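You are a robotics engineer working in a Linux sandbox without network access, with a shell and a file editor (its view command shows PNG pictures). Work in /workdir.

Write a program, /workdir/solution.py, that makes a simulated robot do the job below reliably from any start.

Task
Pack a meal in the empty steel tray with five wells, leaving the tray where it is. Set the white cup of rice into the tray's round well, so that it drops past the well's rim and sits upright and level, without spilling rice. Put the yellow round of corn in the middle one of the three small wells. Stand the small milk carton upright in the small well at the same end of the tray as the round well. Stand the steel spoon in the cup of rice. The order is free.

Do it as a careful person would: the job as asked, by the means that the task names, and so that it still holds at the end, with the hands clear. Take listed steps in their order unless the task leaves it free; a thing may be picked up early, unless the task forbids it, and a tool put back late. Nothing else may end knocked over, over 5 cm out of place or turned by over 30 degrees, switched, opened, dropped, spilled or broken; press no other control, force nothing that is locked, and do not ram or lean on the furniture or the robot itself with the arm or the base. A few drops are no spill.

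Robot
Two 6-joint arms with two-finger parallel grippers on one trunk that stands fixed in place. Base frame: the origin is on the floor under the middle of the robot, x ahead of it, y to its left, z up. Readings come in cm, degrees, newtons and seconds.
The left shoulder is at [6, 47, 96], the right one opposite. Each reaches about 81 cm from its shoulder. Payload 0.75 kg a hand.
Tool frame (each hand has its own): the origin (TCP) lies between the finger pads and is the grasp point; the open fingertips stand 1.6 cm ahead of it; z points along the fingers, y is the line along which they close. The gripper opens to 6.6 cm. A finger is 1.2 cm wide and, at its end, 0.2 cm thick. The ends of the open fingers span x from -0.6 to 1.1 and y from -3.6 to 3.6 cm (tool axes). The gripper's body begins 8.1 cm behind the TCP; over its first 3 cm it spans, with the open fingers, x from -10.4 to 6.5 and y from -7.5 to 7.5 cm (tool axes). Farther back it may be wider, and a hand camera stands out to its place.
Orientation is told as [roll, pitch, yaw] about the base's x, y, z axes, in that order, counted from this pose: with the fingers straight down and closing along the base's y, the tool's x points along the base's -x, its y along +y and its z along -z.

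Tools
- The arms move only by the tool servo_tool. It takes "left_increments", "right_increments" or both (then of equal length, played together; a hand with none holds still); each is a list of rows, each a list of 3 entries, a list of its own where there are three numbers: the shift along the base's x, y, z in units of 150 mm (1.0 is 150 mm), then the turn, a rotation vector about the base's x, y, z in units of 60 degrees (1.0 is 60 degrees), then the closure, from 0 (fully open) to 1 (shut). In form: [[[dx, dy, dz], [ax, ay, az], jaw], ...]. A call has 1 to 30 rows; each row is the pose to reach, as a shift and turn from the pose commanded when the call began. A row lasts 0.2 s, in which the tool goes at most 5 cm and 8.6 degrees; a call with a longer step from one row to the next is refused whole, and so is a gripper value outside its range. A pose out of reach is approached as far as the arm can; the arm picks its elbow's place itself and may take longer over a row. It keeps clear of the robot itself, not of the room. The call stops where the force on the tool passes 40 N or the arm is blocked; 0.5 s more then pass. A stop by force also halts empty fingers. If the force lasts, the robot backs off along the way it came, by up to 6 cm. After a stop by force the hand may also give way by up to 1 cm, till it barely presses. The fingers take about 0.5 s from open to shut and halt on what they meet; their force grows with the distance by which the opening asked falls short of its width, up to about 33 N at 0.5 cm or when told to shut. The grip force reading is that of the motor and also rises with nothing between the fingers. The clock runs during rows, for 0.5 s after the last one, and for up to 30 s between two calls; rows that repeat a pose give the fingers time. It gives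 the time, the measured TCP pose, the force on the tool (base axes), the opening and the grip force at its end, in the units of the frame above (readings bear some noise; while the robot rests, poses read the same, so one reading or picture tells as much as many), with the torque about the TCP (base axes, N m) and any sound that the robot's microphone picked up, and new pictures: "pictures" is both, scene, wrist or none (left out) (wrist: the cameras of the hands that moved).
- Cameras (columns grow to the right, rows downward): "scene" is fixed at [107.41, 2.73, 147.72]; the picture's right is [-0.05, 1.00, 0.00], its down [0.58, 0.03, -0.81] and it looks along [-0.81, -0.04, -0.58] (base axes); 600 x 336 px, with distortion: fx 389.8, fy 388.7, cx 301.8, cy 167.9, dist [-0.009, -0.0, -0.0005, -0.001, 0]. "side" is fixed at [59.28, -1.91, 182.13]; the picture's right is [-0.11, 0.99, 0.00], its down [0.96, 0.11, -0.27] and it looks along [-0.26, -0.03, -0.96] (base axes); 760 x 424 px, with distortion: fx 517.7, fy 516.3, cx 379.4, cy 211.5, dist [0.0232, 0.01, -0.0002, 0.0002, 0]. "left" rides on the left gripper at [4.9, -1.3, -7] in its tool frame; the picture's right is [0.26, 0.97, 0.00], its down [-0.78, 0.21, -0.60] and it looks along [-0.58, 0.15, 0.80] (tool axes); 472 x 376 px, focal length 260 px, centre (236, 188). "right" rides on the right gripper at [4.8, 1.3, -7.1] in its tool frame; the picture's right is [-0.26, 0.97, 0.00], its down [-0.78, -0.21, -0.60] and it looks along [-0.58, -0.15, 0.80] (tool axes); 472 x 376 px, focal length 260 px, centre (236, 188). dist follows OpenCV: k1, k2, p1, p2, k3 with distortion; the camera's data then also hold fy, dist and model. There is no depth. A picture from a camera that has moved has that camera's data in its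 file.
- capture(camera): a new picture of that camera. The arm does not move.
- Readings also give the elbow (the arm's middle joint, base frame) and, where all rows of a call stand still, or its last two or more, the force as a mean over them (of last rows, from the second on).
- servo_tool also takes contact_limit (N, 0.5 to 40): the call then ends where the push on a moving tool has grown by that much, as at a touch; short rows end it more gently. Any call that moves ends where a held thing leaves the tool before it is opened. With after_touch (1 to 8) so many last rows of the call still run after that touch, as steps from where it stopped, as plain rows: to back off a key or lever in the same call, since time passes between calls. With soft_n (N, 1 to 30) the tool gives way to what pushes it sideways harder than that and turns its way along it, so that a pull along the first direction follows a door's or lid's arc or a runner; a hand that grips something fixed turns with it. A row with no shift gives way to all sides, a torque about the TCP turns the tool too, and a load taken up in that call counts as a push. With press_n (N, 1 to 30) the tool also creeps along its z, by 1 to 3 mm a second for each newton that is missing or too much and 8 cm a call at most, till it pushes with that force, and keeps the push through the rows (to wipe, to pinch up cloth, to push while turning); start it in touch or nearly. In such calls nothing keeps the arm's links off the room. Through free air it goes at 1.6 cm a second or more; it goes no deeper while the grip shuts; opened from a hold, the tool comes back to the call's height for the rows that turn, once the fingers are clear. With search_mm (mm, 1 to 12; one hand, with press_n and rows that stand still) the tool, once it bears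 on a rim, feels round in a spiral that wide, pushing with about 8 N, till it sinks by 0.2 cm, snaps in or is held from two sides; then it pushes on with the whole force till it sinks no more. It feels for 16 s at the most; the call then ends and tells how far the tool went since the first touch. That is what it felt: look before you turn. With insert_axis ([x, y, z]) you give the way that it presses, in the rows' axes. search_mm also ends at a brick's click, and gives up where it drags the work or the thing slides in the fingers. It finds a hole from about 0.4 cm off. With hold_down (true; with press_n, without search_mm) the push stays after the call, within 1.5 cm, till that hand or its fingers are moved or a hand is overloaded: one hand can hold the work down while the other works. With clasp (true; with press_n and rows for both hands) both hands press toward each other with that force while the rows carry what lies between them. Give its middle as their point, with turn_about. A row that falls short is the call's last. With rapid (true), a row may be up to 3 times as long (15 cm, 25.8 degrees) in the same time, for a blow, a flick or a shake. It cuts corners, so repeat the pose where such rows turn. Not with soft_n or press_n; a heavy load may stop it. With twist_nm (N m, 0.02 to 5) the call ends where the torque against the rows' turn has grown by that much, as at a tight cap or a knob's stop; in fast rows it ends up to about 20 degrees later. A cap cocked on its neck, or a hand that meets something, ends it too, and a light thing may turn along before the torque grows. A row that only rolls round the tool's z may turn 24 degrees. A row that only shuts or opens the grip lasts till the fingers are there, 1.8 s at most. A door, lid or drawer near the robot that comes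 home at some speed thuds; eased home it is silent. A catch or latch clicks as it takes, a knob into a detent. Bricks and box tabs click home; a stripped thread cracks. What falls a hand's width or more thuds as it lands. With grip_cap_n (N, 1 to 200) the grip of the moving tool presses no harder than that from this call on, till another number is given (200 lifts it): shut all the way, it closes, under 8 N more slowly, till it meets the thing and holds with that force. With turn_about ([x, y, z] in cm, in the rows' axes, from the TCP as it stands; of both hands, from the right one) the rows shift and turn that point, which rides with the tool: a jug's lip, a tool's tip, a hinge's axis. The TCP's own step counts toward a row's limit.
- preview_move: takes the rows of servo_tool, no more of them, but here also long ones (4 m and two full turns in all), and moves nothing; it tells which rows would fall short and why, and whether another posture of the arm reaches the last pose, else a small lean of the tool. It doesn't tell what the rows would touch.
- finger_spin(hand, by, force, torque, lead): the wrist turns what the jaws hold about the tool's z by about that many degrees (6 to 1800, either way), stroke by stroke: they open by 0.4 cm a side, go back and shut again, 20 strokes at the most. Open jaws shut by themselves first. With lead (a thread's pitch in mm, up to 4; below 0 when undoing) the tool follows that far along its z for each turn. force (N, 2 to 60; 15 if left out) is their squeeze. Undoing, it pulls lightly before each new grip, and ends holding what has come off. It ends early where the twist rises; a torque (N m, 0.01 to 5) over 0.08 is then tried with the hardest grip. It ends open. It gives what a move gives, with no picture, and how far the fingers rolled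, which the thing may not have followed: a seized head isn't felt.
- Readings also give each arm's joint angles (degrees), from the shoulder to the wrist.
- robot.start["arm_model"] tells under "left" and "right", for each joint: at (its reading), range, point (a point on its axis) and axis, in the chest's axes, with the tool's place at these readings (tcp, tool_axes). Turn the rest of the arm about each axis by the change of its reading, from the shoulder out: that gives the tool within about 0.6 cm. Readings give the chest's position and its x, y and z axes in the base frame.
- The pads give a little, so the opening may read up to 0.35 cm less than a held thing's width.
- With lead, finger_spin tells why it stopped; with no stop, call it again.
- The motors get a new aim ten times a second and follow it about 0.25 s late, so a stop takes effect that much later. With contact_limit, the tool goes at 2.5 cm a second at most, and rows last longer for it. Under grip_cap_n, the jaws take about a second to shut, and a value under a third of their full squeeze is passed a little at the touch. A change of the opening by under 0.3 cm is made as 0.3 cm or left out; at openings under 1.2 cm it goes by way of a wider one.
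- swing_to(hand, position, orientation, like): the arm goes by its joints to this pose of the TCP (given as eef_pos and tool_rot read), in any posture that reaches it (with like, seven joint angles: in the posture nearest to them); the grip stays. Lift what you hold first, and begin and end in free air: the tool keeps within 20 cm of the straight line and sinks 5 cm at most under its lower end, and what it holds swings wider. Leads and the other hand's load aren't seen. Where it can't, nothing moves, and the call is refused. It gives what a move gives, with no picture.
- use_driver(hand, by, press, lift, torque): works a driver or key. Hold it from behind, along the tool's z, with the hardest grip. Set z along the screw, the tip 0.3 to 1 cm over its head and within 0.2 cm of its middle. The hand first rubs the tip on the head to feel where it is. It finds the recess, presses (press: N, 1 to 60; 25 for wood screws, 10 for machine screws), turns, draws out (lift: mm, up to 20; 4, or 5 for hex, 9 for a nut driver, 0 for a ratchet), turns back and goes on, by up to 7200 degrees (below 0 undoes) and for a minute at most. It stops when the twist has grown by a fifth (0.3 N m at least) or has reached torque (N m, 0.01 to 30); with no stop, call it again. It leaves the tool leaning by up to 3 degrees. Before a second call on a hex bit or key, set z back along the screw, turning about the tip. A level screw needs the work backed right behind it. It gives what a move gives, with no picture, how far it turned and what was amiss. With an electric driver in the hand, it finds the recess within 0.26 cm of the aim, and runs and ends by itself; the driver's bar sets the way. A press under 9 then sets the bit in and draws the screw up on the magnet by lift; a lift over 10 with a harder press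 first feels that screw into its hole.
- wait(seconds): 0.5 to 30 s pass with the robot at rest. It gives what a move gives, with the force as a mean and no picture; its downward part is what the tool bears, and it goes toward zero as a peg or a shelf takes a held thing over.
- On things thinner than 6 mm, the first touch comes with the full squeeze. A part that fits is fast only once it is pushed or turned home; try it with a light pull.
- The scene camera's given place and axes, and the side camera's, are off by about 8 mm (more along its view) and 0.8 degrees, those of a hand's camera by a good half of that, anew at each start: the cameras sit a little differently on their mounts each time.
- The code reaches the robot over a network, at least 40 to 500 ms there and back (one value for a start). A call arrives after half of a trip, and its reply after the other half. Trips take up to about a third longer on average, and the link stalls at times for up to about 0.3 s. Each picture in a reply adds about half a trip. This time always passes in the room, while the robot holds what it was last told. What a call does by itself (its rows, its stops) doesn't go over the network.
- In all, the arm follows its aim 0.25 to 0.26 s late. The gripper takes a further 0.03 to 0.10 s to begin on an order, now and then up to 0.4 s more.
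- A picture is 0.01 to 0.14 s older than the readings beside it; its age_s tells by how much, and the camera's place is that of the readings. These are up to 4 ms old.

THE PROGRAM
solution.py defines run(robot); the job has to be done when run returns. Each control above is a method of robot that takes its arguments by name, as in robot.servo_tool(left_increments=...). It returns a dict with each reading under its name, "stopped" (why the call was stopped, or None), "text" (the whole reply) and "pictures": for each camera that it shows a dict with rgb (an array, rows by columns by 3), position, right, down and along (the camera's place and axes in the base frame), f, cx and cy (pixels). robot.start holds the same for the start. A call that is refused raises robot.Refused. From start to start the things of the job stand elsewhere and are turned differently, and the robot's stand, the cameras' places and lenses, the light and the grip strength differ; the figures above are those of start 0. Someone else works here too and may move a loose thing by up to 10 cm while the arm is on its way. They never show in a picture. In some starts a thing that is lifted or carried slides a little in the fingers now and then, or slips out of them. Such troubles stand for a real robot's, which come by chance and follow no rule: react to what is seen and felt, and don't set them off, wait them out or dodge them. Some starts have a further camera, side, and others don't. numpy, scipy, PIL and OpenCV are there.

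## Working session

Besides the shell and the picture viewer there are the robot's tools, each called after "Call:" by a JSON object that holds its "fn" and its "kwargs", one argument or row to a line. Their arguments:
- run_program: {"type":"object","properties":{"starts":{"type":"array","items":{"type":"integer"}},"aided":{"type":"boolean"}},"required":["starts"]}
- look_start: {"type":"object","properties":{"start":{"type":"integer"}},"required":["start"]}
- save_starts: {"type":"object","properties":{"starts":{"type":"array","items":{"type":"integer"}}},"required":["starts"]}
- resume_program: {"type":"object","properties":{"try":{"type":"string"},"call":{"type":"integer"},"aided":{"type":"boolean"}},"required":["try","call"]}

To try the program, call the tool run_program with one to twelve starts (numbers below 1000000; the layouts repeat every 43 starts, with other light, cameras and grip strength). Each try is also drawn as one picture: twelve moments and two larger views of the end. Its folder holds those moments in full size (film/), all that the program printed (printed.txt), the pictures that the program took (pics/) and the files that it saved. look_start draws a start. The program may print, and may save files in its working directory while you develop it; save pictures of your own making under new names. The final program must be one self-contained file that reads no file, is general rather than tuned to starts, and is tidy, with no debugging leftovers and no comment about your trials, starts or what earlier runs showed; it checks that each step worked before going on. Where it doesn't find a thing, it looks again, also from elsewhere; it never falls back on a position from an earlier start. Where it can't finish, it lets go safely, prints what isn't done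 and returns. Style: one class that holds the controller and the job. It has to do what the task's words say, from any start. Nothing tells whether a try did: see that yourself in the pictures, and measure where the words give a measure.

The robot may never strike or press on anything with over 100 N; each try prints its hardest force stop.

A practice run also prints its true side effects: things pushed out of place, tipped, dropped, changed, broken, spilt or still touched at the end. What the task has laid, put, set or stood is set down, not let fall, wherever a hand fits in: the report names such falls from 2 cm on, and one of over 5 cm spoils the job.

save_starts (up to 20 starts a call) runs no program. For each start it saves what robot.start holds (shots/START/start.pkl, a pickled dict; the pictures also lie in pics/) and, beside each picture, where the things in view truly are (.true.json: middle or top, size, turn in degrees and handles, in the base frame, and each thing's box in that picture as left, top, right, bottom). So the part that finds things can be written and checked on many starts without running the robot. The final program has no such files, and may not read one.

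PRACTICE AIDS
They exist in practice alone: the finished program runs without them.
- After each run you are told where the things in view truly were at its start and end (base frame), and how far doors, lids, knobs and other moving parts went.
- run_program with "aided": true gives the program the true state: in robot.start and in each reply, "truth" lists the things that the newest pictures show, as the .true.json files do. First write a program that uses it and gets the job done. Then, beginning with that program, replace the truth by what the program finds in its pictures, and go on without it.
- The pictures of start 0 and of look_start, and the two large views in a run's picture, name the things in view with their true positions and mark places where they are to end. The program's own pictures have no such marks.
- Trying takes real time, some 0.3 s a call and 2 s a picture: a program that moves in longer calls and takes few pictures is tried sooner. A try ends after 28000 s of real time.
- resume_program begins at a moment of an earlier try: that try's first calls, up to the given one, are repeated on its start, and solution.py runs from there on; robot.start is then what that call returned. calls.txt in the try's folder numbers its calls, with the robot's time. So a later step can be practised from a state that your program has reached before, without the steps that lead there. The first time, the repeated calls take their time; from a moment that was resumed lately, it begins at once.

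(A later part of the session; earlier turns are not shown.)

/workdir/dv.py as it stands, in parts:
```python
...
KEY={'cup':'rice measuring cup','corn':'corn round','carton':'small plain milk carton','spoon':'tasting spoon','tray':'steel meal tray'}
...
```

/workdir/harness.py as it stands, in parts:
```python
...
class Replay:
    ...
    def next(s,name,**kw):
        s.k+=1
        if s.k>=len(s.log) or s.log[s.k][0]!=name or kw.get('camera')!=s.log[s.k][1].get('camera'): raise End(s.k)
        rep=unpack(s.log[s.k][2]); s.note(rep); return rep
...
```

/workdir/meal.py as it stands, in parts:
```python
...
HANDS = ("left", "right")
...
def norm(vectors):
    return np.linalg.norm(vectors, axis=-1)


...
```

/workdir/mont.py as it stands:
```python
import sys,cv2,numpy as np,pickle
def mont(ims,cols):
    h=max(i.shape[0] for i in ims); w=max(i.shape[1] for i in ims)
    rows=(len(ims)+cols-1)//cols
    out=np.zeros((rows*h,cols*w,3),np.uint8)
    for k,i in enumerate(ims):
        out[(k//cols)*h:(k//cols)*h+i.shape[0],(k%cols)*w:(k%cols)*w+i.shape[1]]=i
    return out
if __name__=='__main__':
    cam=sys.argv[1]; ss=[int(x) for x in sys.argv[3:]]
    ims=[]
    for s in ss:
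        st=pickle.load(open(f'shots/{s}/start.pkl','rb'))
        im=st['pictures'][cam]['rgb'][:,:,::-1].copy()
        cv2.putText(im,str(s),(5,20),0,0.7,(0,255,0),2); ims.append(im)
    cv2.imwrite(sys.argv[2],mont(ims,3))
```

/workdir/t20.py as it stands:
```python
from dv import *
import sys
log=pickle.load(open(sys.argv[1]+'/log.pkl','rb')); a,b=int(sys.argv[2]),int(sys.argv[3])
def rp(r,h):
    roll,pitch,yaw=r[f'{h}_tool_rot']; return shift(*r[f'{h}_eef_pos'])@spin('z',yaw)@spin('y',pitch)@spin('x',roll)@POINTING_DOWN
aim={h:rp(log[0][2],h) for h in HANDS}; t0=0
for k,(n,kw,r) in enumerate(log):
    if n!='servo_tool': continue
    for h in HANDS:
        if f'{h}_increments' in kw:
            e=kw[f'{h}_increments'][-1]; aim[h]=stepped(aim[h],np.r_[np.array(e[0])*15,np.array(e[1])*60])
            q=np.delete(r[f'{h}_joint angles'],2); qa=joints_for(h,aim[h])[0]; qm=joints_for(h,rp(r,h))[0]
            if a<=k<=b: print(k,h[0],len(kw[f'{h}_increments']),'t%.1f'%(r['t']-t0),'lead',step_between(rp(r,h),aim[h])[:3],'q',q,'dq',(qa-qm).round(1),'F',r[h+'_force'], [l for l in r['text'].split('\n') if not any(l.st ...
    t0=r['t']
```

Call:
{"fn": "run_program", "kwargs": {
  "starts": [1,3,4,5,6,7,8,9],
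  "aided": true
}}

```text
start 1: the program ran to its end; ended at 159 s after 74 calls; force stops 0; side effects: none; picture: runs/011_start1/film.png
truly, at the start (base frame, cm): rice measuring cup middle [44.8, -18.4, 88.5], turned 87.0 degrees; left meal tray round well top [41.1, 0.4, 85.3], turned -90.0 degrees; corn round middle [47.4, 26.4, 86.8], turned 110.0 degrees; left meal tray middle small well top [49.7, 10.4, 85.3], turned -90.0 degrees; small plain milk carton middle [37.9, 23.0, 89.7], turned -126.0 degrees; left meal tray corner well top [40.4, 10.4, 85.3], turned -90.0 degrees; tasting spoon middle [31.7, -0.4, 85.2], turned 90.0 degrees; counter cloth middle [39.4, 36.9, 85.1], its own corners [[49.5, 30.9, 85.1], [49.4, 31.1, 85.3], [29.4, 31.4, 85.2], [29.4, 31.1, 85.1]], 52% lying open; steel meal tray middle [49.7, 5.0, 87.3], turned -90.0 degrees; label printer start button middle [58.3, 45.0, 93.2], slid to -0.0 (shut 0.0, open 0.5)
truly, at the end (base frame, cm): rice measuring cup middle [42.9, -21.4, 88.5], turned 79.0 degrees; left meal tray round well top [41.1, 0.4, 85.3], turned -90.0 degrees; corn round middle [49.6, 10.3, 87.1], turned 138.0 degrees; left meal tray middle small well top [49.7, 10.4, 85.3], turned -90.0 degrees; small plain milk carton middle [37.9, 23.0, 89.7], turned -126.0 degrees; left meal tray corner well top [40.4, 10.4, 85.3], turned -90.0 degrees; tasting spoon middle [31.7, -0.4, 85.2], turned 90.0 degrees; steel meal tray middle [49.7, 5.0, 87.3], turned -90.0 degrees; cup sealer lever middle [65.2, -40.0, 110.3], turned to -0.0 degrees (shut 0.0, open 63.0); counter cloth middle [39.4, 36.9, 85.1], its own corners [[49.5, 30.9, 85.1], [49.4, 31.1, 85.3], [29.4, 31.4, 85.2], [29.4,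 31.1, 85.1]], 52% lying open; cup sealer switch middle [48.7, -54.5, 89.0], turned to 0.0 degrees (shut 0.0, open 90.0); label printer start button middle [58.3, 45.0, 93.2], slid to -0.0 (shut 0.0, open 0.5); sealing film roll middle [79.5, -40.0, 111.4], turned to 0.0 degrees (shut 0.0, open 360.0)
truly, parts that move: label printer start button slides from 0 (shut) to 5 (open) mm: -0 at the start, -0 to -0 on the way, -0 at the end; cup sealer lever turns from 0 (shut) to 63 (open) degrees: -0 at the start, -0 to -0 on the way, -0 at the end; cup sealer switch turns from 0 (shut) to 90 (open) degrees: 0 at the start, 0 to 0 on the way, 0 at the end; packing counter third column first drawer slides from 0 (shut) to 432 (open) mm: 0 at the start, 0 to 0 on the way, 0 at the end; sealing film roll turns from 0 (shut) to 360 (open) degrees: 0 at the start, 0 to 0 on the way, 0 at the end

start 3: the program ran to its end; ended at 440 s after 187 calls; force stops 1, the hardest at 42 N; side effects: rice cup is still touched; portion milk is still touched; portion milk does not stay where it was left; picture: runs/011_start3/film.png
truly, at the start (base frame, cm): rice measuring cup middle [43.4, -33.7, 88.5], turned -156.0 degrees; left meal tray round well top [52.7, 10.3, 85.3], turned -174.0 degrees; corn round middle [40.2, 18.7, 86.8], turned 89.0 degrees; left meal tray middle small well top [63.5, 2.8, 85.3], turned -174.0 degrees; small plain milk carton middle [33.9, 15.9, 89.7], turned -164.0 degrees; left meal tray corner well top [62.5, 12.0, 85.3], turned -174.0 degrees; tasting spoon middle [31.9, 2.7, 85.2], turned 79.0 degrees; counter cloth middle [39.4, 31.9, 85.1], its own corners [[49.5, 25.9, 85.1], [49.4, 26.1, 85.3], [29.4, 26.4,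 85.2], [29.4, 26.1, 85.1]], 52% lying open; steel meal tray middle [58.1, 2.2, 87.3], turned -174.0 degrees
truly, at the end (base frame, cm): rice measuring cup middle [52.6, 10.2, 89.3], turned -149.0 degrees; left meal tray round well top [52.9, 10.2, 85.3], turned -174.0 degrees; corn round middle [64.3, 2.2, 87.1], turned 94.0 degrees; left meal tray middle small well top [63.7, 2.6, 85.3], turned -174.0 degrees; small plain milk carton middle [63.1, 12.0, 89.8], turned -173.0 degrees; left meal tray corner well top [62.8, 11.9, 85.3], turned -174.0 degrees; tasting spoon middle [31.9, 2.7, 85.2], turned 79.0 degrees; steel meal tray middle [58.3, 2.1, 87.3], turned -174.0 degrees; packing counter third column first drawer middle [48.2, 10.0, 67.1], slid to 0.0 (shut 0.0, open 43.2); label printer start button middle [58.3, 40.0, 93.2], slid to -0.0 (shut 0.0, open 0.5); counter cloth middle [39.4, 31.9, 85.1], its own corners [[49.5, 25.9, 85.1], [49.4, 26.1, 85.3], [29.4, 26.4, 85.2], [29.4, 26.1, 85.1]], 52% lying open; cup sealer lever middle [65.2, -45.0, 110.3], turned to -0.0 degrees (shut 0.0, open 63.0)
truly, parts that move: label printer start button slides from 0 (shut) to 5 (open) mm: -0 at the start, -0 to -0 on the way, -0 at the end; cup sealer lever turns from 0 (shut) to 63 (open) degrees: -0 at the start, -0 to -0 on the way, -0 at the end; packing counter third column first drawer slides from 0 (shut) to 432 (open) mm: 0 at the start, 0 to 0 on the way, 0 at the end; sealing film roll turns from 0 (shut) to 360 (open) degrees: 0 at the start, 0 to 0 on the way, 0 at the end; cup sealer switch turns from 0 (shut) to 90 (open) degrees: 0 at the start, 0 to 0 on the way, 0 at the end

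start 4: the program ran to its end; ended at 188 s after 107 calls; force stops 0; side effects: small plain milk carton was let fall 2 cm into its place; picture: runs/011_start4/film.png
truly, at the start (base frame, cm): rice measuring cup middle [43.1, -26.2, 88.5], turned -173.0 degrees; left meal tray round well top [46.4, -11.1, 85.3], turned -90.0 degrees; corn round middle [50.9, 11.5, 86.8], turned 68.0 degrees; left meal tray middle small well top [55.0, -1.1, 85.3], turned -90.0 degrees; small plain milk carton middle [32.0, -0.3, 89.7], turned 147.0 degrees; left meal tray corner well top [45.7, -1.1, 85.3], turned -90.0 degrees; tasting spoon middle [37.0, -11.9, 85.2], turned 90.0 degrees; counter cloth middle [39.4, 31.8, 85.1], its own corners [[49.5, 25.9, 85.1], [49.4, 26.1, 85.3], [29.4, 26.4, 85.2], [29.5, 26.1, 85.1]], 52% lying open; steel meal tray middle [55.0, -6.5, 87.3], turned -90.0 degrees; cup sealer lever middle [65.2, -45.0, 110.3], turned to -0.0 degrees (shut 0.0, open 63.0)
truly, at the end (base frame, cm): rice measuring cup middle [46.6, -10.8, 88.9], turned -177.0 degrees; left meal tray round well top [46.5, -11.0, 85.3], turned -90.0 degrees; corn round middle [55.1, -1.1, 87.1], turned 52.0 degrees; left meal tray middle small well top [55.1, -1.0, 85.3], turned -90.0 degrees; small plain milk carton middle [32.1, -0.2, 89.7], turned 150.0 degrees; left meal tray corner well top [45.8, -1.0, 85.3], turned -90.0 degrees; tasting spoon middle [37.0, -11.9, 85.2], turned 90.0 degrees; steel meal tray middle [55.1, -6.4, 87.3], turned -90.0 degrees; counter cloth middle [39.4, 31.8, 85.1], its own corners [[49.5, 25.9, 85.1], [49.4, 26.1, 85.3], [29.4, 26.4, 85.2], [29.5, 26.1, 85.1]], 52% lying open; label printer start button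 middle [58.3, 40.0, 93.2], slid to -0.0 (shut 0.0, open 0.5); packing counter third column first drawer middle [48.2, 10.0, 67.1], slid to 0.0 (shut 0.0, open 43.2)
truly, parts that move: cup sealer lever turns from 0 (shut) to 63 (open) degrees: -0 at the start, -0 to -0 on the way, -0 at the end; label printer start button slides from 0 (shut) to 5 (open) mm: -0 at the start, -0 to -0 on the way, -0 at the end; cup sealer switch turns from 0 (shut) to 90 (open) degrees: 0 at the start, 0 to 0 on the way, 0 at the end; packing counter third column first drawer slides from 0 (shut) to 432 (open) mm: 0 at the start, 0 to 0 on the way, 0 at the end; sealing film roll turns from 0 (shut) to 360 (open) degrees: 0 at the start, 0 to 0 on the way, 0 at the end; packing counter third column second drawer slides from 0 (shut) to 432 (open) mm: 0 at the start, 0 to 0 on the way, 0 at the end

start 5: the program ran to its end; ended at 389 s after 204 calls; force stops 0; side effects: none; picture: runs/011_start5/film.png
truly, at the start (base frame, cm): rice measuring cup middle [49.9, -42.5, 88.5], turned 178.0 degrees; left meal tray round well top [51.4, -16.3, 85.3], turned -90.0 degrees; corn round middle [50.2, 11.4, 86.8], turned 69.0 degrees; left meal tray middle small well top [60.0, -6.3, 85.3], turned -90.0 degrees; small plain milk carton middle [43.3, 8.6, 89.7], turned -12.0 degrees; left meal tray corner well top [50.7, -6.3, 85.3], turned -90.0 degrees; tasting spoon middle [38.3, -10.9, 85.2], turned -57.0 degrees; label printer start button middle [63.3, 40.0, 93.2], slid to -0.0 (shut 0.0, open 0.5); counter cloth middle [44.4, 31.8, 85.1], its own corners [[54.5, 25.9, 85.1], [54.4, 26.1, 85.3], [34.4, 26.4, 85.2], [34.5, 26.1, 85.1]], 52% lying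 open; steel meal tray middle [60.0, -11.7, 87.3], turned -90.0 degrees; cup sealer lever middle [70.2, -45.0, 110.3], turned to -0.0 degrees (shut 0.0, open 63.0)
truly, at the end (base frame, cm): rice measuring cup middle [51.3, -16.0, 88.9], turned 175.0 degrees; left meal tray round well top [51.4, -16.3, 85.3], turned -90.0 degrees; corn round middle [60.2, -6.2, 87.1], turned 163.0 degrees; left meal tray middle small well top [60.0, -6.3, 85.3], turned -90.0 degrees; small plain milk carton middle [50.6, -6.3, 90.1], turned 0.0 degrees; left meal tray corner well top [50.7, -6.3, 85.3], turned -90.0 degrees; tasting spoon middle [52.2, -11.3, 93.5], turned -99.0 degrees; counter cloth middle [44.4, 31.8, 85.1], its own corners [[54.5, 25.9, 85.1], [54.4, 26.1, 85.3], [34.4, 26.4, 85.2], [34.5, 26.1, 85.1]], 52% lying open; label printer start button middle [63.3, 40.0, 93.2], slid to -0.0 (shut 0.0, open 0.5)
truly, parts that move: label printer start button slides from 0 (shut) to 5 (open) mm: -0 at the start, -0 to -0 on the way, -0 at the end; cup sealer lever turns from 0 (shut) to 63 (open) degrees: -0 at the start, -0 to -0 on the way, -0 at the end; packing counter third column first drawer slides from 0 (shut) to 432 (open) mm: 0 at the start, 0 to 0 on the way, 0 at the end; sealing film roll turns from 0 (shut) to 360 (open) degrees: 0 at the start, 0 to 0 on the way, 0 at the end; cup sealer switch turns from 0 (shut) to 90 (open) degrees: 0 at the start, 0 to 0 on the way, 0 at the end

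start 6: the program ran to its end; ended at 124 s after 62 calls; force stops 1, the hardest at 40 N; side effects: none; picture: runs/011_start6/film.png
truly, at the start (base frame, cm): rice measuring cup middle [49.4, -26.8, 88.5], turned 173.0 degrees; left meal tray round well top [64.0, -6.6, 85.3], turned -31.0 degrees; corn round middle [53.3, 26.4, 86.8], turned 23.0 degrees; left meal tray middle small well top [60.0, 5.9, 85.3], turned -31.0 degrees; small plain milk carton middle [40.5, 20.6, 89.7], turned -4.0 degrees; left meal tray corner well top [55.1, -2.0, 85.3], turned -31.0 degrees; tasting spoon middle [37.2, -1.4, 85.2], turned 96.0 degrees; counter cloth middle [44.4, 36.8, 85.1], its own corners [[54.5, 30.9, 85.1], [54.4, 31.1, 85.3], [34.4, 31.4, 85.2], [34.5, 31.1, 85.1]], 52% lying open; steel meal tray middle [64.6, 3.1, 87.3], turned -31.0 degrees
truly, at the end (base frame, cm): rice measuring cup middle [49.4, -26.8, 88.5], turned 173.0 degrees; left meal tray round well top [64.0, -6.6, 85.3], turned -31.0 degrees; corn round middle [60.6, 5.8, 87.1], turned 39.0 degrees; left meal tray middle small well top [60.0, 5.9, 85.3], turned -31.0 degrees; small plain milk carton middle [40.5, 20.6, 89.7], turned -4.0 degrees; left meal tray corner well top [55.1, -2.0, 85.3], turned -31.0 degrees; tasting spoon middle [37.2, -1.4, 85.2], turned 96.0 degrees; steel meal tray middle [64.6, 3.1, 87.3], turned -31.0 degrees; packing counter third column first drawer middle [53.2, 15.0, 67.1], slid to 0.0 (shut 0.0, open 43.2); counter cloth middle [44.4, 36.8, 85.1], its own corners [[54.5, 30.9, 85.1], [54.4, 31.1, 85.3], [34.4, 31.4, 85.2], [34.5, 31.1, 85.1]], 52% lying open; label printer start button middle [63.3, 45.0, 93.2], slid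 to -0.0 (shut 0.0, open 0.5); cup sealer switch middle [53.7, -54.5, 89.0], turned to 0.0 degrees (shut 0.0, open 90.0); cup sealer lever middle [70.2, -40.0, 110.3], turned to -0.0 degrees (shut 0.0, open 63.0)
truly, parts that move: label printer start button slides from 0 (shut) to 5 (open) mm: -0 at the start, -0 to -0 on the way, -0 at the end; cup sealer switch turns from 0 (shut) to 90 (open) degrees: 0 at the start, 0 to 0 on the way, 0 at the end; cup sealer lever turns from 0 (shut) to 63 (open) degrees: -0 at the start, -0 to -0 on the way, -0 at the end; packing counter third column first drawer slides from 0 (shut) to 432 (open) mm: 0 at the start, 0 to 0 on the way, 0 at the end; sealing film roll turns from 0 (shut) to 360 (open) degrees: 0 at the start, 0 to 0 on the way, 0 at the end

start 7: the program ran to its end; ended at 322 s after 171 calls; force stops 0; side effects: none; picture: runs/011_start7/film.png
truly, at the start (base frame, cm): rice measuring cup middle [35.6, -29.3, 88.5], turned 108.0 degrees; left meal tray round well top [50.3, -2.3, 85.3], turned -94.0 degrees; corn round middle [44.1, 26.0, 86.8], turned -18.0 degrees; left meal tray middle small well top [59.6, 7.0, 85.3], turned -94.0 degrees; small plain milk carton middle [37.1, 7.7, 89.7], turned 112.0 degrees; left meal tray corner well top [50.3, 7.7, 85.3], turned -94.0 degrees; tasting spoon middle [35.0, -14.5, 85.2], turned 72.0 degrees; steel meal tray middle [59.2, 1.6, 87.3], turned -94.0 degrees; counter cloth middle [39.4, 36.8, 85.1], its own corners [[49.5, 30.9, 85.1], [49.4, 31.1, 85.3], [29.4, 31.4, 85.2], [29.5, 31.1, 85.1]], 52% lying open
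truly, at the end (base frame, cm): rice measuring cup middle [50.8, -2.9, 88.9], turned 103.0 degrees; left meal tray round well top [50.8, -2.7, 85.3], turned -93.0 degrees; corn round middle [60.3, 6.7, 87.1], turned -18.0 degrees; left meal tray middle small well top [60.0, 6.8, 85.3], turned -93.0 degrees; small plain milk carton middle [50.8, 7.2, 90.1], turned 86.0 degrees; tasting spoon middle [51.8, 1.4, 92.6], turned -108.0 degrees; counter cloth middle [39.4, 36.8, 85.1], its own corners [[49.5, 30.9, 85.1], [49.4, 31.1, 85.3], [29.4, 31.4, 85.2], [29.5, 31.1, 85.1]], 52% lying open; cup sealer lever middle [65.2, -40.0, 110.3], turned to -0.0 degrees (shut 0.0, open 63.0); label printer start button middle [58.3, 45.0, 93.2], slid to -0.0 (shut 0.0, open 0.5); cup sealer switch middle [48.7, -54.5, 89.0], turned to 0.0 degrees (shut 0.0, open 90.0)
truly, parts that move: cup sealer lever turns from 0 (shut) to 63 (open) degrees: -0 at the start, -0 to -0 on the way, -0 at the end; cup sealer switch turns from 0 (shut) to 90 (open) degrees: 0 at the start, 0 to 0 on the way, 0 at the end; label printer start button slides from 0 (shut) to 5 (open) mm: -0 at the start, -0 to -0 on the way, -0 at the end; packing counter third column first drawer slides from 0 (shut) to 432 (open) mm: 0 at the start, 0 to 0 on the way, 0 at the end; sealing film roll turns from 0 (shut) to 360 (open) degrees: 0 at the start, 0 to 0 on the way, 0 at the end

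start 8: the program ran to its end; ended at 279 s after 142 calls; force stops 1, the hardest at 51 N; side effects: none; picture: runs/011_start8/film.png
truly, at the start (base frame, cm): rice measuring cup middle [36.6, -34.4, 88.5], turned 33.0 degrees; left meal tray round well top [54.5, -16.3, 85.3], turned -61.0 degrees; corn round middle [50.7, 19.8, 86.8], turned -170.0 degrees; left meal tray middle small well top [57.1, -3.4, 85.3], turned -61.0 degrees; small plain milk carton middle [33.6, 8.3, 89.7], turned 37.0 degrees; left meal tray corner well top [48.9, -7.9, 85.3], turned -61.0 degrees; tasting spoon middle [32.9, -10.4, 85.2], turned 91.0 degrees; cup sealer lever middle [65.2, -45.0, 110.3], turned to -0.0 degrees (shut 0.0, open 63.0); counter cloth middle [39.4, 31.8, 85.1], its own corners [[49.5, 25.9, 85.1], [49.4, 26.1, 85.3], [29.4, 26.4, 85.2], [29.5, 26.1, 85.1]], 52% lying open; steel meal tray middle [59.7, -8.1, 87.3], turned -61.0 degrees; cup sealer switch middle [48.7, -59.5, 89.0], turned to 0.0 degrees (shut 0.0, open 90.0)
truly, at the end (base frame, cm): rice measuring cup middle [53.8, -16.3, 88.9], turned 36.0 degrees; left meal tray round well top [54.1, -16.2, 85.3], turned -61.0 degrees; corn round middle [57.1, -3.2, 87.1], turned -168.0 degrees; left meal tray middle small well top [56.9, -3.4, 85.3], turned -61.0 degrees; small plain milk carton middle [48.6, -7.8, 90.1], turned 30.0 degrees; left meal tray corner well top [48.7, -7.8, 85.3], turned -61.0 degrees; tasting spoon middle [32.6, -10.4, 85.2], turned 88.0 degrees; steel meal tray middle [59.5, -8.1, 87.3], turned -61.0 degrees; counter cloth middle [39.4, 31.8, 85.1], its own corners [[49.5, 25.9, 85.1], [49.4, 26.1, 85.3], [29.4, 26.4, 85.2], [29.5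, 26.1, 85.1]], 52% lying open; label printer start button middle [58.3, 40.0, 93.2], slid to -0.0 (shut 0.0, open 0.5)
truly, parts that move: cup sealer lever turns from 0 (shut) to 63 (open) degrees: -0 at the start, -0 to -0 on the way, -0 at the end; cup sealer switch turns from 0 (shut) to 90 (open) degrees: 0 at the start, 0 to 0 on the way, 0 at the end; label printer start button slides from 0 (shut) to 5 (open) mm: -0 at the start, -0 to -0 on the way, -0 at the end; packing counter third column first drawer slides from 0 (shut) to 432 (open) mm: 0 at the start, 0 to 0 on the way, 0 at the end; sealing film roll turns from 0 (shut) to 360 (open) degrees: 0 at the start, 0 to 0 on the way, 0 at the end

start 9: the program ran to its end; ended at 317 s after 165 calls; force stops 0; side effects: none; picture: runs/011_start9/film.png
truly, at the start (base frame, cm): rice measuring cup middle [40.2, -17.1, 88.5], turned -172.0 degrees; left meal tray round well top [49.8, 0.4, 85.3], turned -90.0 degrees; corn round middle [48.2, 21.8, 86.8], turned 179.0 degrees; left meal tray middle small well top [58.4, 10.4, 85.3], turned -90.0 degrees; small plain milk carton middle [34.9, 18.3, 89.7], turned -156.0 degrees; left meal tray corner well top [49.1, 10.4, 85.3], turned -90.0 degrees; tasting spoon middle [35.0, -1.8, 85.2], turned -119.0 degrees; counter cloth middle [39.4, 36.9, 85.1], its own corners [[49.5, 30.9, 85.1], [49.4, 31.1, 85.3], [29.4, 31.4, 85.2], [29.4, 31.1, 85.1]], 52% lying open; steel meal tray middle [58.4, 5.0, 87.3], turned -90.0 degrees; label printer start button middle [58.3, 45.0, 93.2], slid to -0.0 (shut 0.0, open 0.5)
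truly, at the end (base frame, cm): rice measuring cup middle [50.1, 0.0, 88.9], turned -170.0 degrees; left meal tray round well top [49.9, 0.3, 85.3], turned -90.0 degrees; corn round middle [58.5, 10.3, 87.1], turned 175.0 degrees; left meal tray middle small well top [58.4, 10.3, 85.3], turned -90.0 degrees; small plain milk carton middle [49.3, 10.2, 90.1], turned -180.0 degrees; left meal tray corner well top [49.1, 10.2, 85.3], turned -90.0 degrees; tasting spoon middle [54.8, 0.1, 93.0], turned -180.0 degrees; counter cloth middle [39.4, 36.9, 85.1], its own corners [[49.5, 30.9, 85.1], [49.4, 31.1, 85.3], [29.4, 31.4, 85.2], [29.4, 31.1, 85.1]], 52% lying open; cup sealer lever middle [65.2, -40.0, 110.3], turned to -0.0 degrees (shut 0.0, open 63.0); label printer start button middle [58.3, 45.0, 93.2], slid to -0.0 (shut 0.0, open 0.5); cup sealer switch middle [48.7, -54.5, 89.0], turned to 0.0 degrees (shut 0.0, open 90.0)
truly, parts that move: label printer start button slides from 0 (shut) to 5 (open) mm: -0 at the start, -0 to -0 on the way, -0 at the end; cup sealer lever turns from 0 (shut) to 63 (open) degrees: -0 at the start, -0 to -0 on the way, -0 at the end; cup sealer switch turns from 0 (shut) to 90 (open) degrees: 0 at the start, 0 to 0 on the way, 0 at the end; packing counter third column first drawer slides from 0 (shut) to 432 (open) mm: 0 at the start, 0 to 0 on the way, 0 at the end; sealing film roll turns from 0 (shut) to 360 (open) degrees: 0 at the start, 0 to 0 on the way, 0 at the end
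```

```bash
cd /workdir; for s in 1 3 4 6 8; do echo == $s; grep -v -e found -e adjust runs/011_start$s/out.txt | tail -n $([ $s = 3 ] && echo 30 || echo 7) | cut -c1-190; done
```

```text
== 1
[53 t120] at put corn [ 0.01  0.04 -0.47  0.18  0.13 -0.13]
[60 t131] inspect corn [50.06 10.38 87.15] y30 t1 TRUE d[0.46 0.08 0.05] y138 t0 0.46
[60 t131] plan cup right m1.00 pick[ 42.73 -22.1   91.91] t0 put[38.97 -3.23 92.15] t0 e0 
[69 t153] at grip cup [ 0.03  0.09  0.06 -0.01 -0.16  0.09]
[70 t155] shut cup 1.52 25.10
[71 t158] setback cup the right arm stopped: stopped in row 8 (right hand): the held thing left the tool; the commanded pose is now the measured one
cpu 27 t 157.7
== 3
[60 t143] inspect cup [ 37.6  -13.8   88.83] y-1 t4 TRUE d[ 0.3  -0.1   0.33] y-160 t0 0.56
[60 t143] plan cup right m0.48 pick[ 38.08 -18.14  92.36] t4 put[ 39.83 -10.5   91.85] t0 e0 RELAY
[70 t184] at grip cup [-0.05  0.13  0.    0.23 -0.14  0.14]
[71 t185] shut cup 1.58 22.80
[75 t188] load cup [ 37.38 -14.16  94.94] y-1 t12 TRUE d[ 0.18 -0.26  0.14] y-160 t8 0.54 [-0.1  -0.53 -0.53 -6.83  0.42  0.2 ] 1.49
[79 t192] load cup [39.25 -6.05 95.6 ] y-0 t0 TRUE d[ 0.15  0.05 -0.2 ] y-161 t5 0.51 [-0.09  0.39 -0.4   0.27  0.3   0.01] 1.49
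[83 t200] at put cup [-0.06  0.02  0.03 -0.09 -0.21  0.3 ]
[90 t211] inspect cup [39.79 -5.97 88.83] y-0 t5 TRUE d[ 0.29 -0.07  0.33] y-161 t0 0.58
[90 t211] plan carton left m1.00 pick[34.12 15.74 93.75] t45 put[62.87 11.96 94.06] t45 e0 
[99 t253] at grip carton [ 0.06  0.02 -0.03 -0.17  0.04 -0.  ]
[100 t257] shut carton 3.07 4.60
[104 t260] load carton [34.49 15.57 97.14] y19 t1 TRUE d[ 0.59 -0.13 -0.06] y-165 t1 0.56 [ 0.14  0.01  0.05 -0.28 -0.6   2.89] 3.07
[108 t267] load carton [62.13 12.57 97.05] y6 t0 TRUE d[0.43 0.07 0.05] y-176 t1 0.45 [-0.09  0.13  0.09  0.12 -0.78  0.89] 3.07
[117 t280] at put carton [-0.01  0.09 -0.    0.11 -0.03  0.13]
[124 t291] inspect carton [63.11 12.03 90.12] y5 t0 TRUE d[0.61 0.03 0.02] y-175 t0 0.50
[124 t291] plan cup left m1.00 pick[39.44 -1.32 91.8 ] t20 put[52.19 14.66 91.94] t25 e0 
[134 t337] at grip cup [ 0.08  0.03 -0.06 -0.12  0.15  0.04]
[135 t339] shut cup 1.55 23.70
[139 t342] load cup [39.34 -5.43 94.75] y-1 t8 TRUE d[-0.06 -0.03 -0.35] y-159 t3 0.51 [-0.41  0.12 -0.62  1.7   1.86 -0.07] 1.55
[143 t348] load cup [53.01 10.62 93.63] y6 t6 TRUE d[ 0.11  0.12 -0.37] y-152 t6 0.44 [ 0.16  0.4  -0.03  2.62  0.21 -0.1 ] 1.52
[148 t358] at put cup [ 0.07  0.11  0.06 -0.08 -0.15  0.3 ]
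[155 t366] inspect cup [53.48 10.38 89.12] y6 t1 TRUE d[0.18 0.08 0.22] y-152 t0 0.63
[155 t366] plan corn left m-0.12 pick[40.58 18.95 88.45] t45 put[63.92  2.94 88.76] t45 e0.0 
[164 t408] at grip corn [ 0.09  0.01 -0.01  0.35  0.54 -0.36]
[165 t410] shut corn 4.74 4.40
[169 t413] load corn [40.47 18.52 94.69] y-0 t1 TRUE d[ 0.27  0.12 -0.01] y87 t1 0.63 [ 0.24 -0.07  0.08 -0.58 -1.21  0.11] 4.71
[173 t420] load corn [61.85  4.43 94.82] y5 t5 TRUE d[0.25 0.03 1.02] y93 t1 0.48 [ 0.3  -0.35  0.87 -4.94 -0.67  0.08] 4.71
[182 t436] at put corn [ 0.05 -0.27  2.13 -0.69 -2.05 -0.59]
[184 t438] setback corn the left arm stopped: stopped in row 2 (left hand): the force on the tool passed its limit at 42 N (the readings are from after the stop); the commanded pose is now t
cpu 144 t 438.4
== 4
[85 t154] at put cup [ 0.13  0.01  0.44  0.42 -0.7   0.13]
[92 t164] inspect cup [ 46.69 -10.8   89.27] y-0 t3 TRUE d[ 0.09 -0.    0.37] y-177 t0 0.59
[92 t164] plan carton right m1.00 pick[31.9  -0.12 93.83] t25 put[45.77 -0.98 94.12] t25 e0 
[102 t181] at grip carton [ 0.01 -0.01  0.12  0.02 -0.14  0.28]
[103 t184] shut carton 3.90 3.70
[104 t187] setback carton the right arm stopped: stopped in row 10 (right hand): the held thing left the tool; the commanded pose is now the measured one
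cpu 28 t 187.1
== 6
[39 t94] at grip corn [ 0.09  0.03 -0.01 -0.03  0.28  0.27]
[40 t96] shut corn 4.66 4.30
[44 t99] load corn [53.83 27.1  93.54] y0 t1 TRUE d[ 0.43  0.5  -0.06] y25 t1 0.42 [ 0.11  0.12  0.11 -0.84 -0.82 -0.  ] 4.65
[48 t103] load corn [60.    7.45 95.19] y13 t0 TRUE d[0.5  0.55 0.09] y38 t0 0.52 [-0.04  0.19  0.08  0.1  -0.56 -0.  ] 4.65
[55 t112] at put corn [ 0.09  0.04  0.02 -0.19 -0.22  0.11]
[59 t124] setback corn the left arm stopped: stopped in row 24 (left hand): the force on the tool passed its limit at 40 N (the readings are from after the stop); the commanded pose is now t
cpu 25 t 123.6
== 8
[115 t236] load carton [49.4  -7.84 94.7 ] y31 t2 TRUE d[ 1.   -0.14  0.3 ] y30 t1 0.24 [0.12 0.16 0.3  1.09 0.38 1.49] 3.05
[121 t247] at put carton [-0.07  0.01  0.09  0.23 -0.06  0.04]
[128 t259] inspect carton [49.42 -7.9  90.23] y29 t1 TRUE d[ 0.82 -0.1   0.13] y30 t0 0.56
[128 t259] plan spoon right m1.00 pick[ 33.53 -14.24  86.58] t15 put[ 55.71 -12.37  97.46] t51 e0 
[138 t276] at grip spoon [ 0.13  0.    0.43  0.51 -0.39 -0.04]
[139 t277] setback spoon the right arm stopped: stopped in row 1 (right hand): the force on the tool passed its limit at 51 N (the readings are from after the stop); the commanded pose is no
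cpu 33 t 277.3
```

```bash
cd /workdir && cat > track.py <<'E'
"""track.py run thing a b : true pose of a thing, call by call, next to the tool"""
from dv import *
import sys
log=pickle.load(open(sys.argv[1]+'/log.pkl','rb')); name=sys.argv[2]; a,b=int(sys.argv[3]),int(sys.argv[4])
for k in range(a,min(b+1,len(log))):
    n,kw,r=log[k]; t=[t for t in r.get('truth') or [] if t['name']==KEY[name]]
    s=f"{t[0]['centre']} y{t[0]['yaw']:.0f} t{t[0].get('tilt')}" if t else '-'
    if n=='capture': print(k,'cap',kw['camera'],s); continue
    h=[h for h in HANDS if f'{h}_increments' in kw][0]; e=kw[f'{h}_increments'][-1]
    print(k,h[0],len(kw[f'{h}_increments']),(np.array(e[0])*15).round(1),np.array(r[h+'_eef_pos']).round(1),'F',np.array(r[h+'_force']).round(),'w',r[h+'_grip_width'],r[h+'_grasp_force'],s,*[l[:170] for l in r['text'].split('\n') if not any(l.startswith(p) for p in ('t:','left_','right_','chest','left joints','right joints'))])
E
python track.py runs/011_start1 cup 62 74; echo; python track.py runs/011_start4 carton 96 107; echo;  python track.py runs/011_start6 corn 54 62; echo; python track.py runs/011_start8 spoon 130 142
```

```text
62 r 3 [0. 0. 0.] [ 26.5 -33.3 114.4] F [0. 0. 1.] w 6.6 0.0 [44.8, -18.4, 88.5] y87 t0
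63 r 18 [ 15.8  10.7 -12.1] [ 42.2 -22.9 102.5] F [-2. -2.  3.] w 6.6 0.0 [44.8, -18.4, 88.5] y87 t0
64 cap right [44.8, -18.4, 88.5] y87 t0
65 r 8 [ 0.2  0.3 -6.6] [ 42.6 -22.5  96.2] F [3. 3. 7.] w 6.6 0.1 [44.8, -18.4, 88.5] y87 t0
66 cap right [44.8, -18.4, 88.5] y87 t0
67 r 3 [0. 0. 0.] [ 42.5 -22.5  95.9] F [6. 4. 6.] w 3.8 0.1 [44.8, -18.4, 88.5] y87 t0
68 r 5 [-0.1 -0.2 -1.8] [ 42.4 -22.6  94.3] F [3. 2. 8.] w 3.8 0.0 [44.8, -18.4, 88.5] y87 t0
69 r 5 [ 0.1 -0.  -2.2] [ 42.5 -22.6  92.1] F [4. 2. 7.] w 3.8 0.0 [44.8, -18.4, 88.5] y87 t0
70 r 3 [0. 0. 0.] [ 42.5 -22.6  92.1] F [ 6.  4. 10.] w 1.52 25.1 [45.0, -18.2, 88.5] y86 t0
71 r 10 [0. 0. 9.] [ 42.4 -22.6  98.4] F [-6. -4. -3.] w 0.0 20.8 [42.9, -21.4, 88.5] y79 t0 stopped in row 8 (right hand): the held thing left the tool; the commanded pose is now the measured one
72 cap scene [42.9, -21.4, 88.5] y79 t0
73 cap side [42.9, -21.4, 88.5] y79 t0
74 cap right [42.9, -21.4, 88.5] y79 t0

96 r 7 [ 1.5  1.8 -4.3] [30.8 -1.9 98.9] F [-1.  0.  5.] w 6.59 0.0 [32.0, -0.3, 89.7] y147 t0
97 r 5 [ 0.3  0.1 -1.5] [31.2 -1.8 97.3] F [-1.  1.  7.] w 6.59 0.1 [32.0, -0.3, 89.7] y147 t0
98 cap right [32.0, -0.3, 89.7] y147 t0
99 r 3 [0. 0. 0.] [31.2 -1.8 97.3] F [-0.  0.  6.] w 6.59 0.0 [32.0, -0.3, 89.7] y147 t0
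100 r 5 [ 0.5  0.7 -1.8] [31.6 -1.4 95. ] F [ -8. -12.  -1.] w 6.59 0.1 [32.0, -0.3, 89.7] y147 t0
101 r 2 [0.1 0.2 0.4] [31.7 -1.2 95.2] F [ -7. -12.  -2.] w 6.59 0.0 [32.0, -0.3, 89.7] y147 t0
102 r 5 [ 0.4  0.8 -1.6] [32.1 -0.4 93.8] F [ -7. -13.   0.] w 6.59 0.1 [32.0, -0.3, 89.7] y147 t0
103 r 3 [0. 0. 0.] [32.2 -0.3 93.9] F [ -8. -14.  -0.] w 3.9 3.7 [32.0, -0.3, 89.8] y147 t0
104 r 10 [0. 0. 9.] [ 32.3   0.  101. ] F [1. 1. 1.] w 2.21 0.1 [32.1, -0.2, 89.7] y150 t0 stopped in row 10 (right hand): the held thing left the tool; the commanded pose is now the measured one
105 cap scene [32.1, -0.2, 89.7] y150 t0
106 cap side [32.1, -0.2, 89.7] y150 t0
107 cap right [32.1, -0.2, 89.7] y150 t0

54 l 2 [ 0.1 -0.1 -0.8] [60.7  6.2 90.6] F [ 4. -2.  6.] w 4.65 3.9 [60.4, 5.9, 88.9] y39 t1
55 l 2 [-0.1 -0.  -0.6] [60.7  6.2 90. ] F [ 6. -4.  7.] w 4.65 3.8 [60.4, 5.9, 88.3] y39 t1
56 l 3 [0. 0. 0.] [60.6  6.2 89.9] F [-10.   7.   2.] w 5.35 0.0 [60.6, 5.8, 87.1] y39 t0
57 l 10 [-1.2  0.9  9. ] [59.5  7.2 95.3] F [-2.  1. -9.] w 5.35 0.0 [60.6, 5.8, 87.1] y39 t0
58 l 3 [0. 0. 0.] [59.6  7.2 95.5] F [12. -7. -3.] w 6.55 0.0 [60.6, 5.8, 87.1] y39 t0
59 l 24 [-2.5  1.3  1.5] [57.1  8.2 97.7] F [-0.  1.  1.] w 6.55 0.0 [60.6, 5.8, 87.1] y39 t0 stops so far: 1, the hardest at 40 N stopped in row 24 (left hand): the force on the tool passed its limit at 40 N (the readings are from after the stop); the commanded pose is now the measured one
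60 cap scene [60.6, 5.8, 87.1] y39 t0
61 cap side [60.6, 5.8, 87.1] y39 t0
62 cap left [60.6, 5.8, 87.1] y39 t0

130 r 9 [-14.5  -8.6  -7.5] [ 32.9 -17.3  94.6] F [12. 11.  1.] w 6.61 0.0 [32.9, -10.4, 85.2] y91 t3
131 cap right [32.9, -10.4, 85.2] y91 t3
132 r 7 [ 0.2  1.8 -5. ] [ 33.2 -15.5  90.8] F [3. 2. 6.] w 6.61 0.2 [32.9, -10.4, 85.2] y91 t3
133 r 2 [-0.2  0.  -1.2] [ 32.9 -15.4  89.8] F [3. 1. 7.] w 6.61 0.2 [32.9, -10.4, 85.2] y91 t3
134 cap right [32.9, -10.4, 85.2] y91 t3
135 r 3 [0. 0. 0.] [ 32.9 -15.5  89.6] F [-2. -2.  2.] w 2.8 0.0 [32.9, -10.4, 85.2] y91 t3
136 r 5 [ 0.1  0.5 -1.9] [ 32.9 -15.   87.8] F [3. 1. 7.] w 2.8 0.1 [32.9, -10.4, 85.2] y91 t3
137 r 5 [-0.   0.5 -1.4] [ 32.9 -14.5  86.4] F [3. 2. 6.] w 2.8 0.0 [32.9, -10.4, 85.2] y91 t3
138 r 2 [-0.1  0.  -1.2] [ 33.  -14.5  86.3] F [-1. -6. 27.] w 2.91 3.4 [32.9, -10.4, 85.2] y91 t3
139 r 3 [0. 0. 0.] [ 32.4 -14.5  86.3] F [-1. -2. -1.] w 1.76 0.1 [32.6, -10.4, 85.2] y88 t3 stops so far: 1, the hardest at 51 N stopped in row 1 (right hand): the force on the tool passed its limit at 51 N (the readings are from after the stop); the commanded pose is now the measured one
140 cap scene [32.6, -10.4, 85.2] y88 t3
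141 cap side [32.6, -10.4, 85.2] y88 t3
142 cap right [32.6, -10.4, 85.2] y88 t3
```

```bash
cd /workdir && for s in 5 7 9; do echo == $s; grep -e spoon runs/011_start$s/out.txt | tail -n 7 | cut -c1-190; done; head -12 runs/011_start3/out.txt | cut -c1-170; n=$(python -c "
import pickle;print(len(pickle.load(open('runs/011_start5/log.pkl','rb'))))"); python track.py runs/011_start5 spoon $((n-24)) $((n-4)); python track.py runs/011_start3 corn 173 185
```

```text
== 5
[177 t343] adjust spoon [ 38.8  -10.79  85.32] y-57 t0 TRUE d[0.5  0.11 0.12] y-57 t3 0.59
[182 t350] at grip spoon [ 0.17  0.01  0.49  0.81 -0.77 -0.09]
[183 t352] shut spoon 0.90 22.90
[187 t355] load spoon [ 38.44 -10.31  92.17] y-58 t3 TRUE d[0.54 0.19 0.07] y-58 t4 0.46 [-0.44  0.66 -0.02  0.2  -2.91 -0.62] 0.90
[192 t364] load spoon [ 52.74 -11.4  101.75] y-95 t56 TRUE d[ 0.64 -0.7  -0.75] y-99 t80 0.19 [ 0.31  0.32 -0.55 -8.35 -1.32  0.25] 0.90
[196 t372] at put spoon [-0.1  -0.05  0.02  0.05 -0.39  0.21]
[203 t382] inspect spoon [ 52.96 -10.13  93.95] y-99 t54 TRUE d[0.76 1.17 0.45] y-99 t62 0.38
== 7
[139 t263] adjust spoon [ 34.68 -14.65  85.35] y73 t0 TRUE d[-0.32 -0.15  0.15] y72 t3 0.65
[143 t270] at grip spoon [-0.03  0.06  0.08  0.4   0.21  0.16]
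[144 t272] shut spoon 0.95 21.70
[148 t275] load spoon [ 33.74 -15.41  92.21] y78 t2 TRUE d[-1.26 -0.51  0.31] y72 t1 0.37 [-0.78 -0.08  0.42  1.16 -1.62  5.64] 0.95
[154 t291] load spoon [ 50.49   1.31 101.74] y-101 t61 TRUE d[-0.71  0.21 -0.06] y-101 t59 0.41 [-0.11 -0.04 -0.49 -3.62  0.49 -0.61] 0.95
[163 t306] at put spoon [-0.04 -0.09  0.47  0.2  -0.33 -0.05]
[170 t314] inspect spoon [50.88  3.14 93.89] y-121 t75 TRUE d[-0.92  1.64  1.29] y-108 t49 0.13
== 9
[133 t260] adjust spoon [34.15 -1.72 85.41] y-119 t0 TRUE d[-0.85  0.08  0.21] y-119 t3 0.65
[139 t269] at grip spoon [ 0.06 -0.16 -0.04 -0.25 -0.1  -0.12]
[140 t271] shut spoon 0.95 21.30
[144 t274] load spoon [34.15 -1.65 92.98] y-120 t3 TRUE d[-0.85  0.15  0.18] y-120 t2 0.55 [-0.03  0.01  0.01 -0.94  1.69 -0.58] 0.95
[149 t285] load spoon [ 53.09   0.13 100.95] y176 t63 TRUE d[-0.91  0.13  0.15] y177 t63 0.37 [ 0.31 -0.    0.1   1.11  0.9   1.11] 0.94
[156 t298] at put spoon [ 0.04  0.15 -0.01  0.08  0.02  0.26]
[163 t308] inspect spoon [53.98  0.17 92.63] y-180 t56 TRUE d[-0.82  0.07 -0.37] y-180 t55 0.36
[27 t68] found corn [40.72 18.69 86.79] y-0 t0 TRUE d[ 0.52 -0.01 -0.01] y89 t0 0.62
[27 t68] found cup [ 43.95 -33.73  88.58] y-0 t0 TRUE d[ 0.55 -0.03  0.08] y-156 t0 0.53
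[27 t68] found carton [34.4  15.83 89.74] y17 t0 TRUE d[ 0.5  -0.07  0.04] y-164 t0 0.59
[27 t68] found spoon [32.46  2.56 85.34] y79 t0 TRUE d[ 0.56 -0.14  0.14] y79 t3 0.51
[27 t68] plan cup right m1.00 pick[ 44.28 -38.23  91.93] t0 put[ 37.83 -18.5   91.85] t0 e0 RELAY
[30 t102] adjust cup [ 43.94 -33.78  88.63] y-0 t0 TRUE d[ 0.54 -0.08  0.13] y-156 t0 0.47
[32 t105] adjust cup [ 43.94 -33.81  88.63] y-0 t0 TRUE d[ 0.54 -0.11  0.13] y-156 t0 0.44
[35 t110] at grip cup [-0.06  0.03 -0.05 -0.08 -0.01 -0.06]
[36 t112] shut cup 1.61 23.40
[40 t115] load cup [ 43.69 -33.72  95.63] y0 t5 TRUE d[0.29 0.08 0.43] y-157 t6 0.57 [-0.13 -0.07 -0.04 -2.42  1.61  0.04] 1.49
[44 t120] load cup [ 37.23 -14.56  95.83] y-0 t6 TRUE d[ 0.23 -0.16  0.23] y-158 t3 0.55 [-0.08 -0.67 -0.39 -6.64 -0.15 -0.  ] 1.49
[53 t134] at put cup [ 0.21  0.02  0.21  0.47 -0.52 -0.  ]
181 r 2 [ 0.2 -0.5 -1.4] [36.7 -9.3 87.5] F [ 8. 14.  1.] w 2.77 0.1 [38.3, -10.9, 85.2] y-57 t3
182 r 2 [ 0.   0.1 -1.3] [36.9 -9.2 87.3] F [1. 1. 4.] w 2.77 0.0 [38.3, -10.9, 85.2] y-57 t3
183 r 3 [0. 0. 0.] [36.9 -9.2 87.3] F [-1. -2.  6.] w 0.9 22.9 [37.9, -10.3, 85.2] y-58 t3
184 r 10 [0. 0. 9.] [37.  -9.3 94. ] F [ 0.  1. -9.] w 0.9 23.6 [37.9, -10.5, 92.0] y-58 t4
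185 cap right [37.9, -10.5, 92.0] y-58 t4
186 cap scene [37.9, -10.5, 92.1] y-58 t4
187 cap side [37.9, -10.5, 92.1] y-58 t4
188 r 25 [10.4 -2.2 11.1] [ 47.7 -11.2 105.8] F [17. 10.  7.] w 0.9 22.9 [47.7, -9.8, 102.6] y-85 t70
189 r 7 [ 4.4 -1.2 -1.9] [ 51.8 -12.5 105.5] F [4. 2. 6.] w 0.9 23.4 [52.1, -10.7, 102.5] y-99 t80
190 cap right [52.1, -10.7, 102.5] y-99 t80
191 cap scene [52.1, -10.7, 102.5] y-99 t80
192 cap side [52.1, -10.7, 102.5] y-99 t80
193 r 6 [ 0.2  0.  -4. ] [ 52.  -12.4 101.5] F [3. 1. 6.] w 0.9 23.3 [52.3, -10.9, 98.6] y-99 t77
194 r 5 [-0.   0.  -2.5] [ 52.  -12.5  98.9] F [4. 1. 7.] w 0.9 23.6 [52.2, -11.2, 96.0] y-102 t71
195 r 2 [-0.   0.1 -1.4] [ 52.  -12.4  97.7] F [4. 1. 7.] w 0.9 23.3 [52.2, -11.3, 94.7] y-101 t69
196 r 2 [-0.1  0.  -1.1] [ 51.9 -12.4  96.6] F [4. 3. 6.] w 0.9 23.6 [52.1, -11.4, 93.7] y-99 t66
197 r 3 [0. 0. 0.] [ 51.9 -12.4  96.6] F [ 2. -0.  0.] w 2.69 0.1 [52.2, -11.2, 93.6] y-99 t63
198 r 9 [-1.2 -6.1  5. ] [ 51.  -18.4  99.8] F [17.  8. -2.] w 2.69 0.2 [52.2, -11.2, 93.6] y-99 t63
199 r 3 [0. 0. 0.] [ 50.9 -18.4  99.8] F [2. 0. 0.] w 6.59 0.2 [52.2, -11.2, 93.6] y-99 t62
200 r 9 [-0.9  2.4  3.7] [ 50.  -16.3 105.2] F [-3. -2.  4.] w 6.59 0.0 [52.2, -11.3, 93.5] y-99 t62
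201 cap right [52.2, -11.3, 93.5] y-99 t62
173 cap side [61.6, 4.4, 93.8] y93 t1
174 l 6 [ 1.9 -1.5 -1.9] [63.   2.8 93.1] F [ 5. -4.  5.] w 4.71 4.0 [63.4, 2.9, 91.9] y94 t1
175 l 2 [0.  0.1 0.1] [63.   2.9 92.9] F [-18.  12.  -1.] w 4.71 3.5 [63.5, 3.0, 91.7] y94 t1
176 l 2 [0.  0.  0.3] [63.   2.8 92.9] F [-21.  13.  -2.] w 4.71 3.6 [63.4, 2.9, 91.7] y94 t1
177 l 5 [ 0.5 -0.2 -2.2] [63.3  2.5 91.2] F [-16.  10.   2.] w 4.71 3.9 [63.8, 2.6, 90.1] y94 t1
178 l 2 [ 0.   0.1 -0.6] [63.4  2.4 91.1] F [ 1. -1.  3.] w 4.71 3.7 [63.9, 2.5, 89.9] y94 t2
179 l 5 [ 0.2  0.1 -1.9] [63.8  2.3 90.9] F [-14.   9.   9.] w 4.71 3.8 [64.4, 2.4, 89.8] y94 t3
180 l 5 [-0.2  0.1 -2.8] [64.2  2.4 90.7] F [-4.  2. 20.] w 4.71 3.7 [64.8, 2.5, 89.6] y94 t4
181 l 5 [-0.7  0.1 -2.6] [64.1  2.4 90.6] F [-19.  14.  26.] w 4.71 3.7 [64.7, 2.6, 89.5] y94 t4
182 l 5 [-0.7  0.1 -2.5] [63.7  2.1 90.3] F [-3.  4. 36.] w 4.71 3.7 [64.3, 2.2, 89.1] y94 t3
183 l 3 [0. 0. 0.] [63.8  2.3 90.2] F [-16.  12.  34.] w 5.42 0.1 [64.3, 2.2, 87.1] y94 t0
184 l 10 [-2.8  1.8  9. ] [63.8  2.3 90.3] F [-2.  1.  2.] w 5.42 0.3 [64.3, 2.2, 87.1] y94 t0 stops so far: 1, the hardest at 42 N stopped in row 2 (left hand): the force on the tool passed its limit at 42 N (the readings are from after the stop); the commanded pose is now the measured one
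185 cap scene [64.3, 2.2, 87.1] y94 t0
```

```bash
cd /workdir && cat > moves.py <<'E'
"""moves.py runs... : when things moved that were not the one being handled"""
from dv import *
import sys,re
W='left meal tray middle small well'
for run in sys.argv[1:]:
    log=pickle.load(open(run+'/log.pkl','rb')); L=[(int(m[1]),m[2],m[3]) for l in open(run+'/out.txt') if (m:=re.match(r'\[(\d+) t\d+\] (.*?) (corn|cup|carton|spoon)',l))]
    last={}; out=[]
    for k,(n,kw,r) in enumerate(log):
        nxt=next((x for x in L if x[0]>=k),(0,'end','')); prv=[x for x in L if x[0]<k]; prv=prv[-1] if prv else (0,'','')
        for t in r.get('truth') or []:
            nm={v:k for k,v in KEY.items()}.get(t['name'])
            if t['name']==W: nm='tray'
            elif nm=='tray': continue
            if not nm: continue
            p=np.array(t.get('centre',t.get('top')))
            if nm in last and norm(p-last[nm])>0.25:
                if not(nm==nxt[2] and nxt[1] in('shut','load','at put','inspect','setback','released')): out.append(f"{k}:{nm}{(p-last[nm]).round(1)}({prv[1]}>{nxt[1]} {nxt[2]})")
                last[nm]=p
            last.setdefault(nm,p)
    print(run[5:],*out)
E
python moves.py runs/010* runs/011*; python t20.py runs/011_start6 57 59 | cut -c1-200
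```

```text
010_start0 90:tray[-0.2  0.4  0. ](at put>inspect corn)
010_start2
011_start1
011_start3 148:tray[ 0.3 -0.2  0. ](load>at put cup) 148:carton[ 0.3 -0.2  0. ](load>at put cup) 180:cup[0.1 0.2 0.3](load>at put corn) 180:carton[ 0.3  0.  -0.2](load>at put corn) 182:cup[-0.7 -0.4  0.2](load>at put corn) 183:carton[ 0.   0.  -0.3](at put>setback corn)
011_start4
011_start5
011_start6
011_start7 83:corn[ 0.3 -0.1  0. ](load>at put cup) 83:tray[ 0.3 -0.1  0. ](load>at put cup)
011_start8 89:corn[-0.4  0.   0. ](at put>inspect cup)
011_start9
57 l 10 t2.6 lead [ 0.18 -0.24  3.38] q [37.4 48.3 40.1 -3.  60.3 10.2] dq [ 0.4 -1.7 -2.2 -1.3  0.9  0.9] F [-1.7, 1.0, -9.0] []
58 l 3 t1.4 lead [ 0.16 -0.23  3.25] q [37.4 48.2 40.  -3.  60.3 10.2] dq [ 0.4 -1.7 -2.  -1.3  0.8  0.9] F [11.7, -7.4, -3.1] []
59 l 24 t5.8 lead [ 0.06 -0.01  2.46] q [ 35.7  46.1  37.7   5.2  70.8 142.5] dq [-0.5 -3.   2.   1.9 -2.2 -1. ] F [-0.1, 0.7, 1.1] ['stops so far: 1, the hardest at 40 N', 'stopped in row 24 (left ha
```

```bash
cd /workdir && cp solution.py sol_dev.py && cat > solution.py <<'E'
def show(tag,r,h='right'):
    t=[(t['centre'],t['yaw'],t['tilt']) for t in r.get('truth') or [] if t['name']=='tasting spoon']
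    print(tag,r['t'],r[h+'_eef_pos'],r[h+'_force'],r[h+'_grip_width'],r[h+'_grasp_force'],t,r['stopped'],[l[:200] for l in r['text'].split('\n') if not any(l.startswith(p) for p in ('t:','left','right','chest'))])
def run(robot):
    show('start',robot.start); j=1-2.8/6.6
    still=lambda n,j:[[[0,0,0],[0,0,0],j]]*n
    show('press',robot.servo_tool(right_increments=still(6,j),press_n=2,insert_axis=[0,0,-1]))
    show('press',robot.servo_tool(right_increments=still(6,j),press_n=2,insert_axis=[0,0,-1]))
    show('shut',robot.servo_tool(right_increments=still(3,1),grip_cap_n=25))
    show('lift',robot.servo_tool(right_increments=[[[0,0,k/15],[0,0,0],1] for k in range(1,8)]))
E
```

```text
(no output)
```

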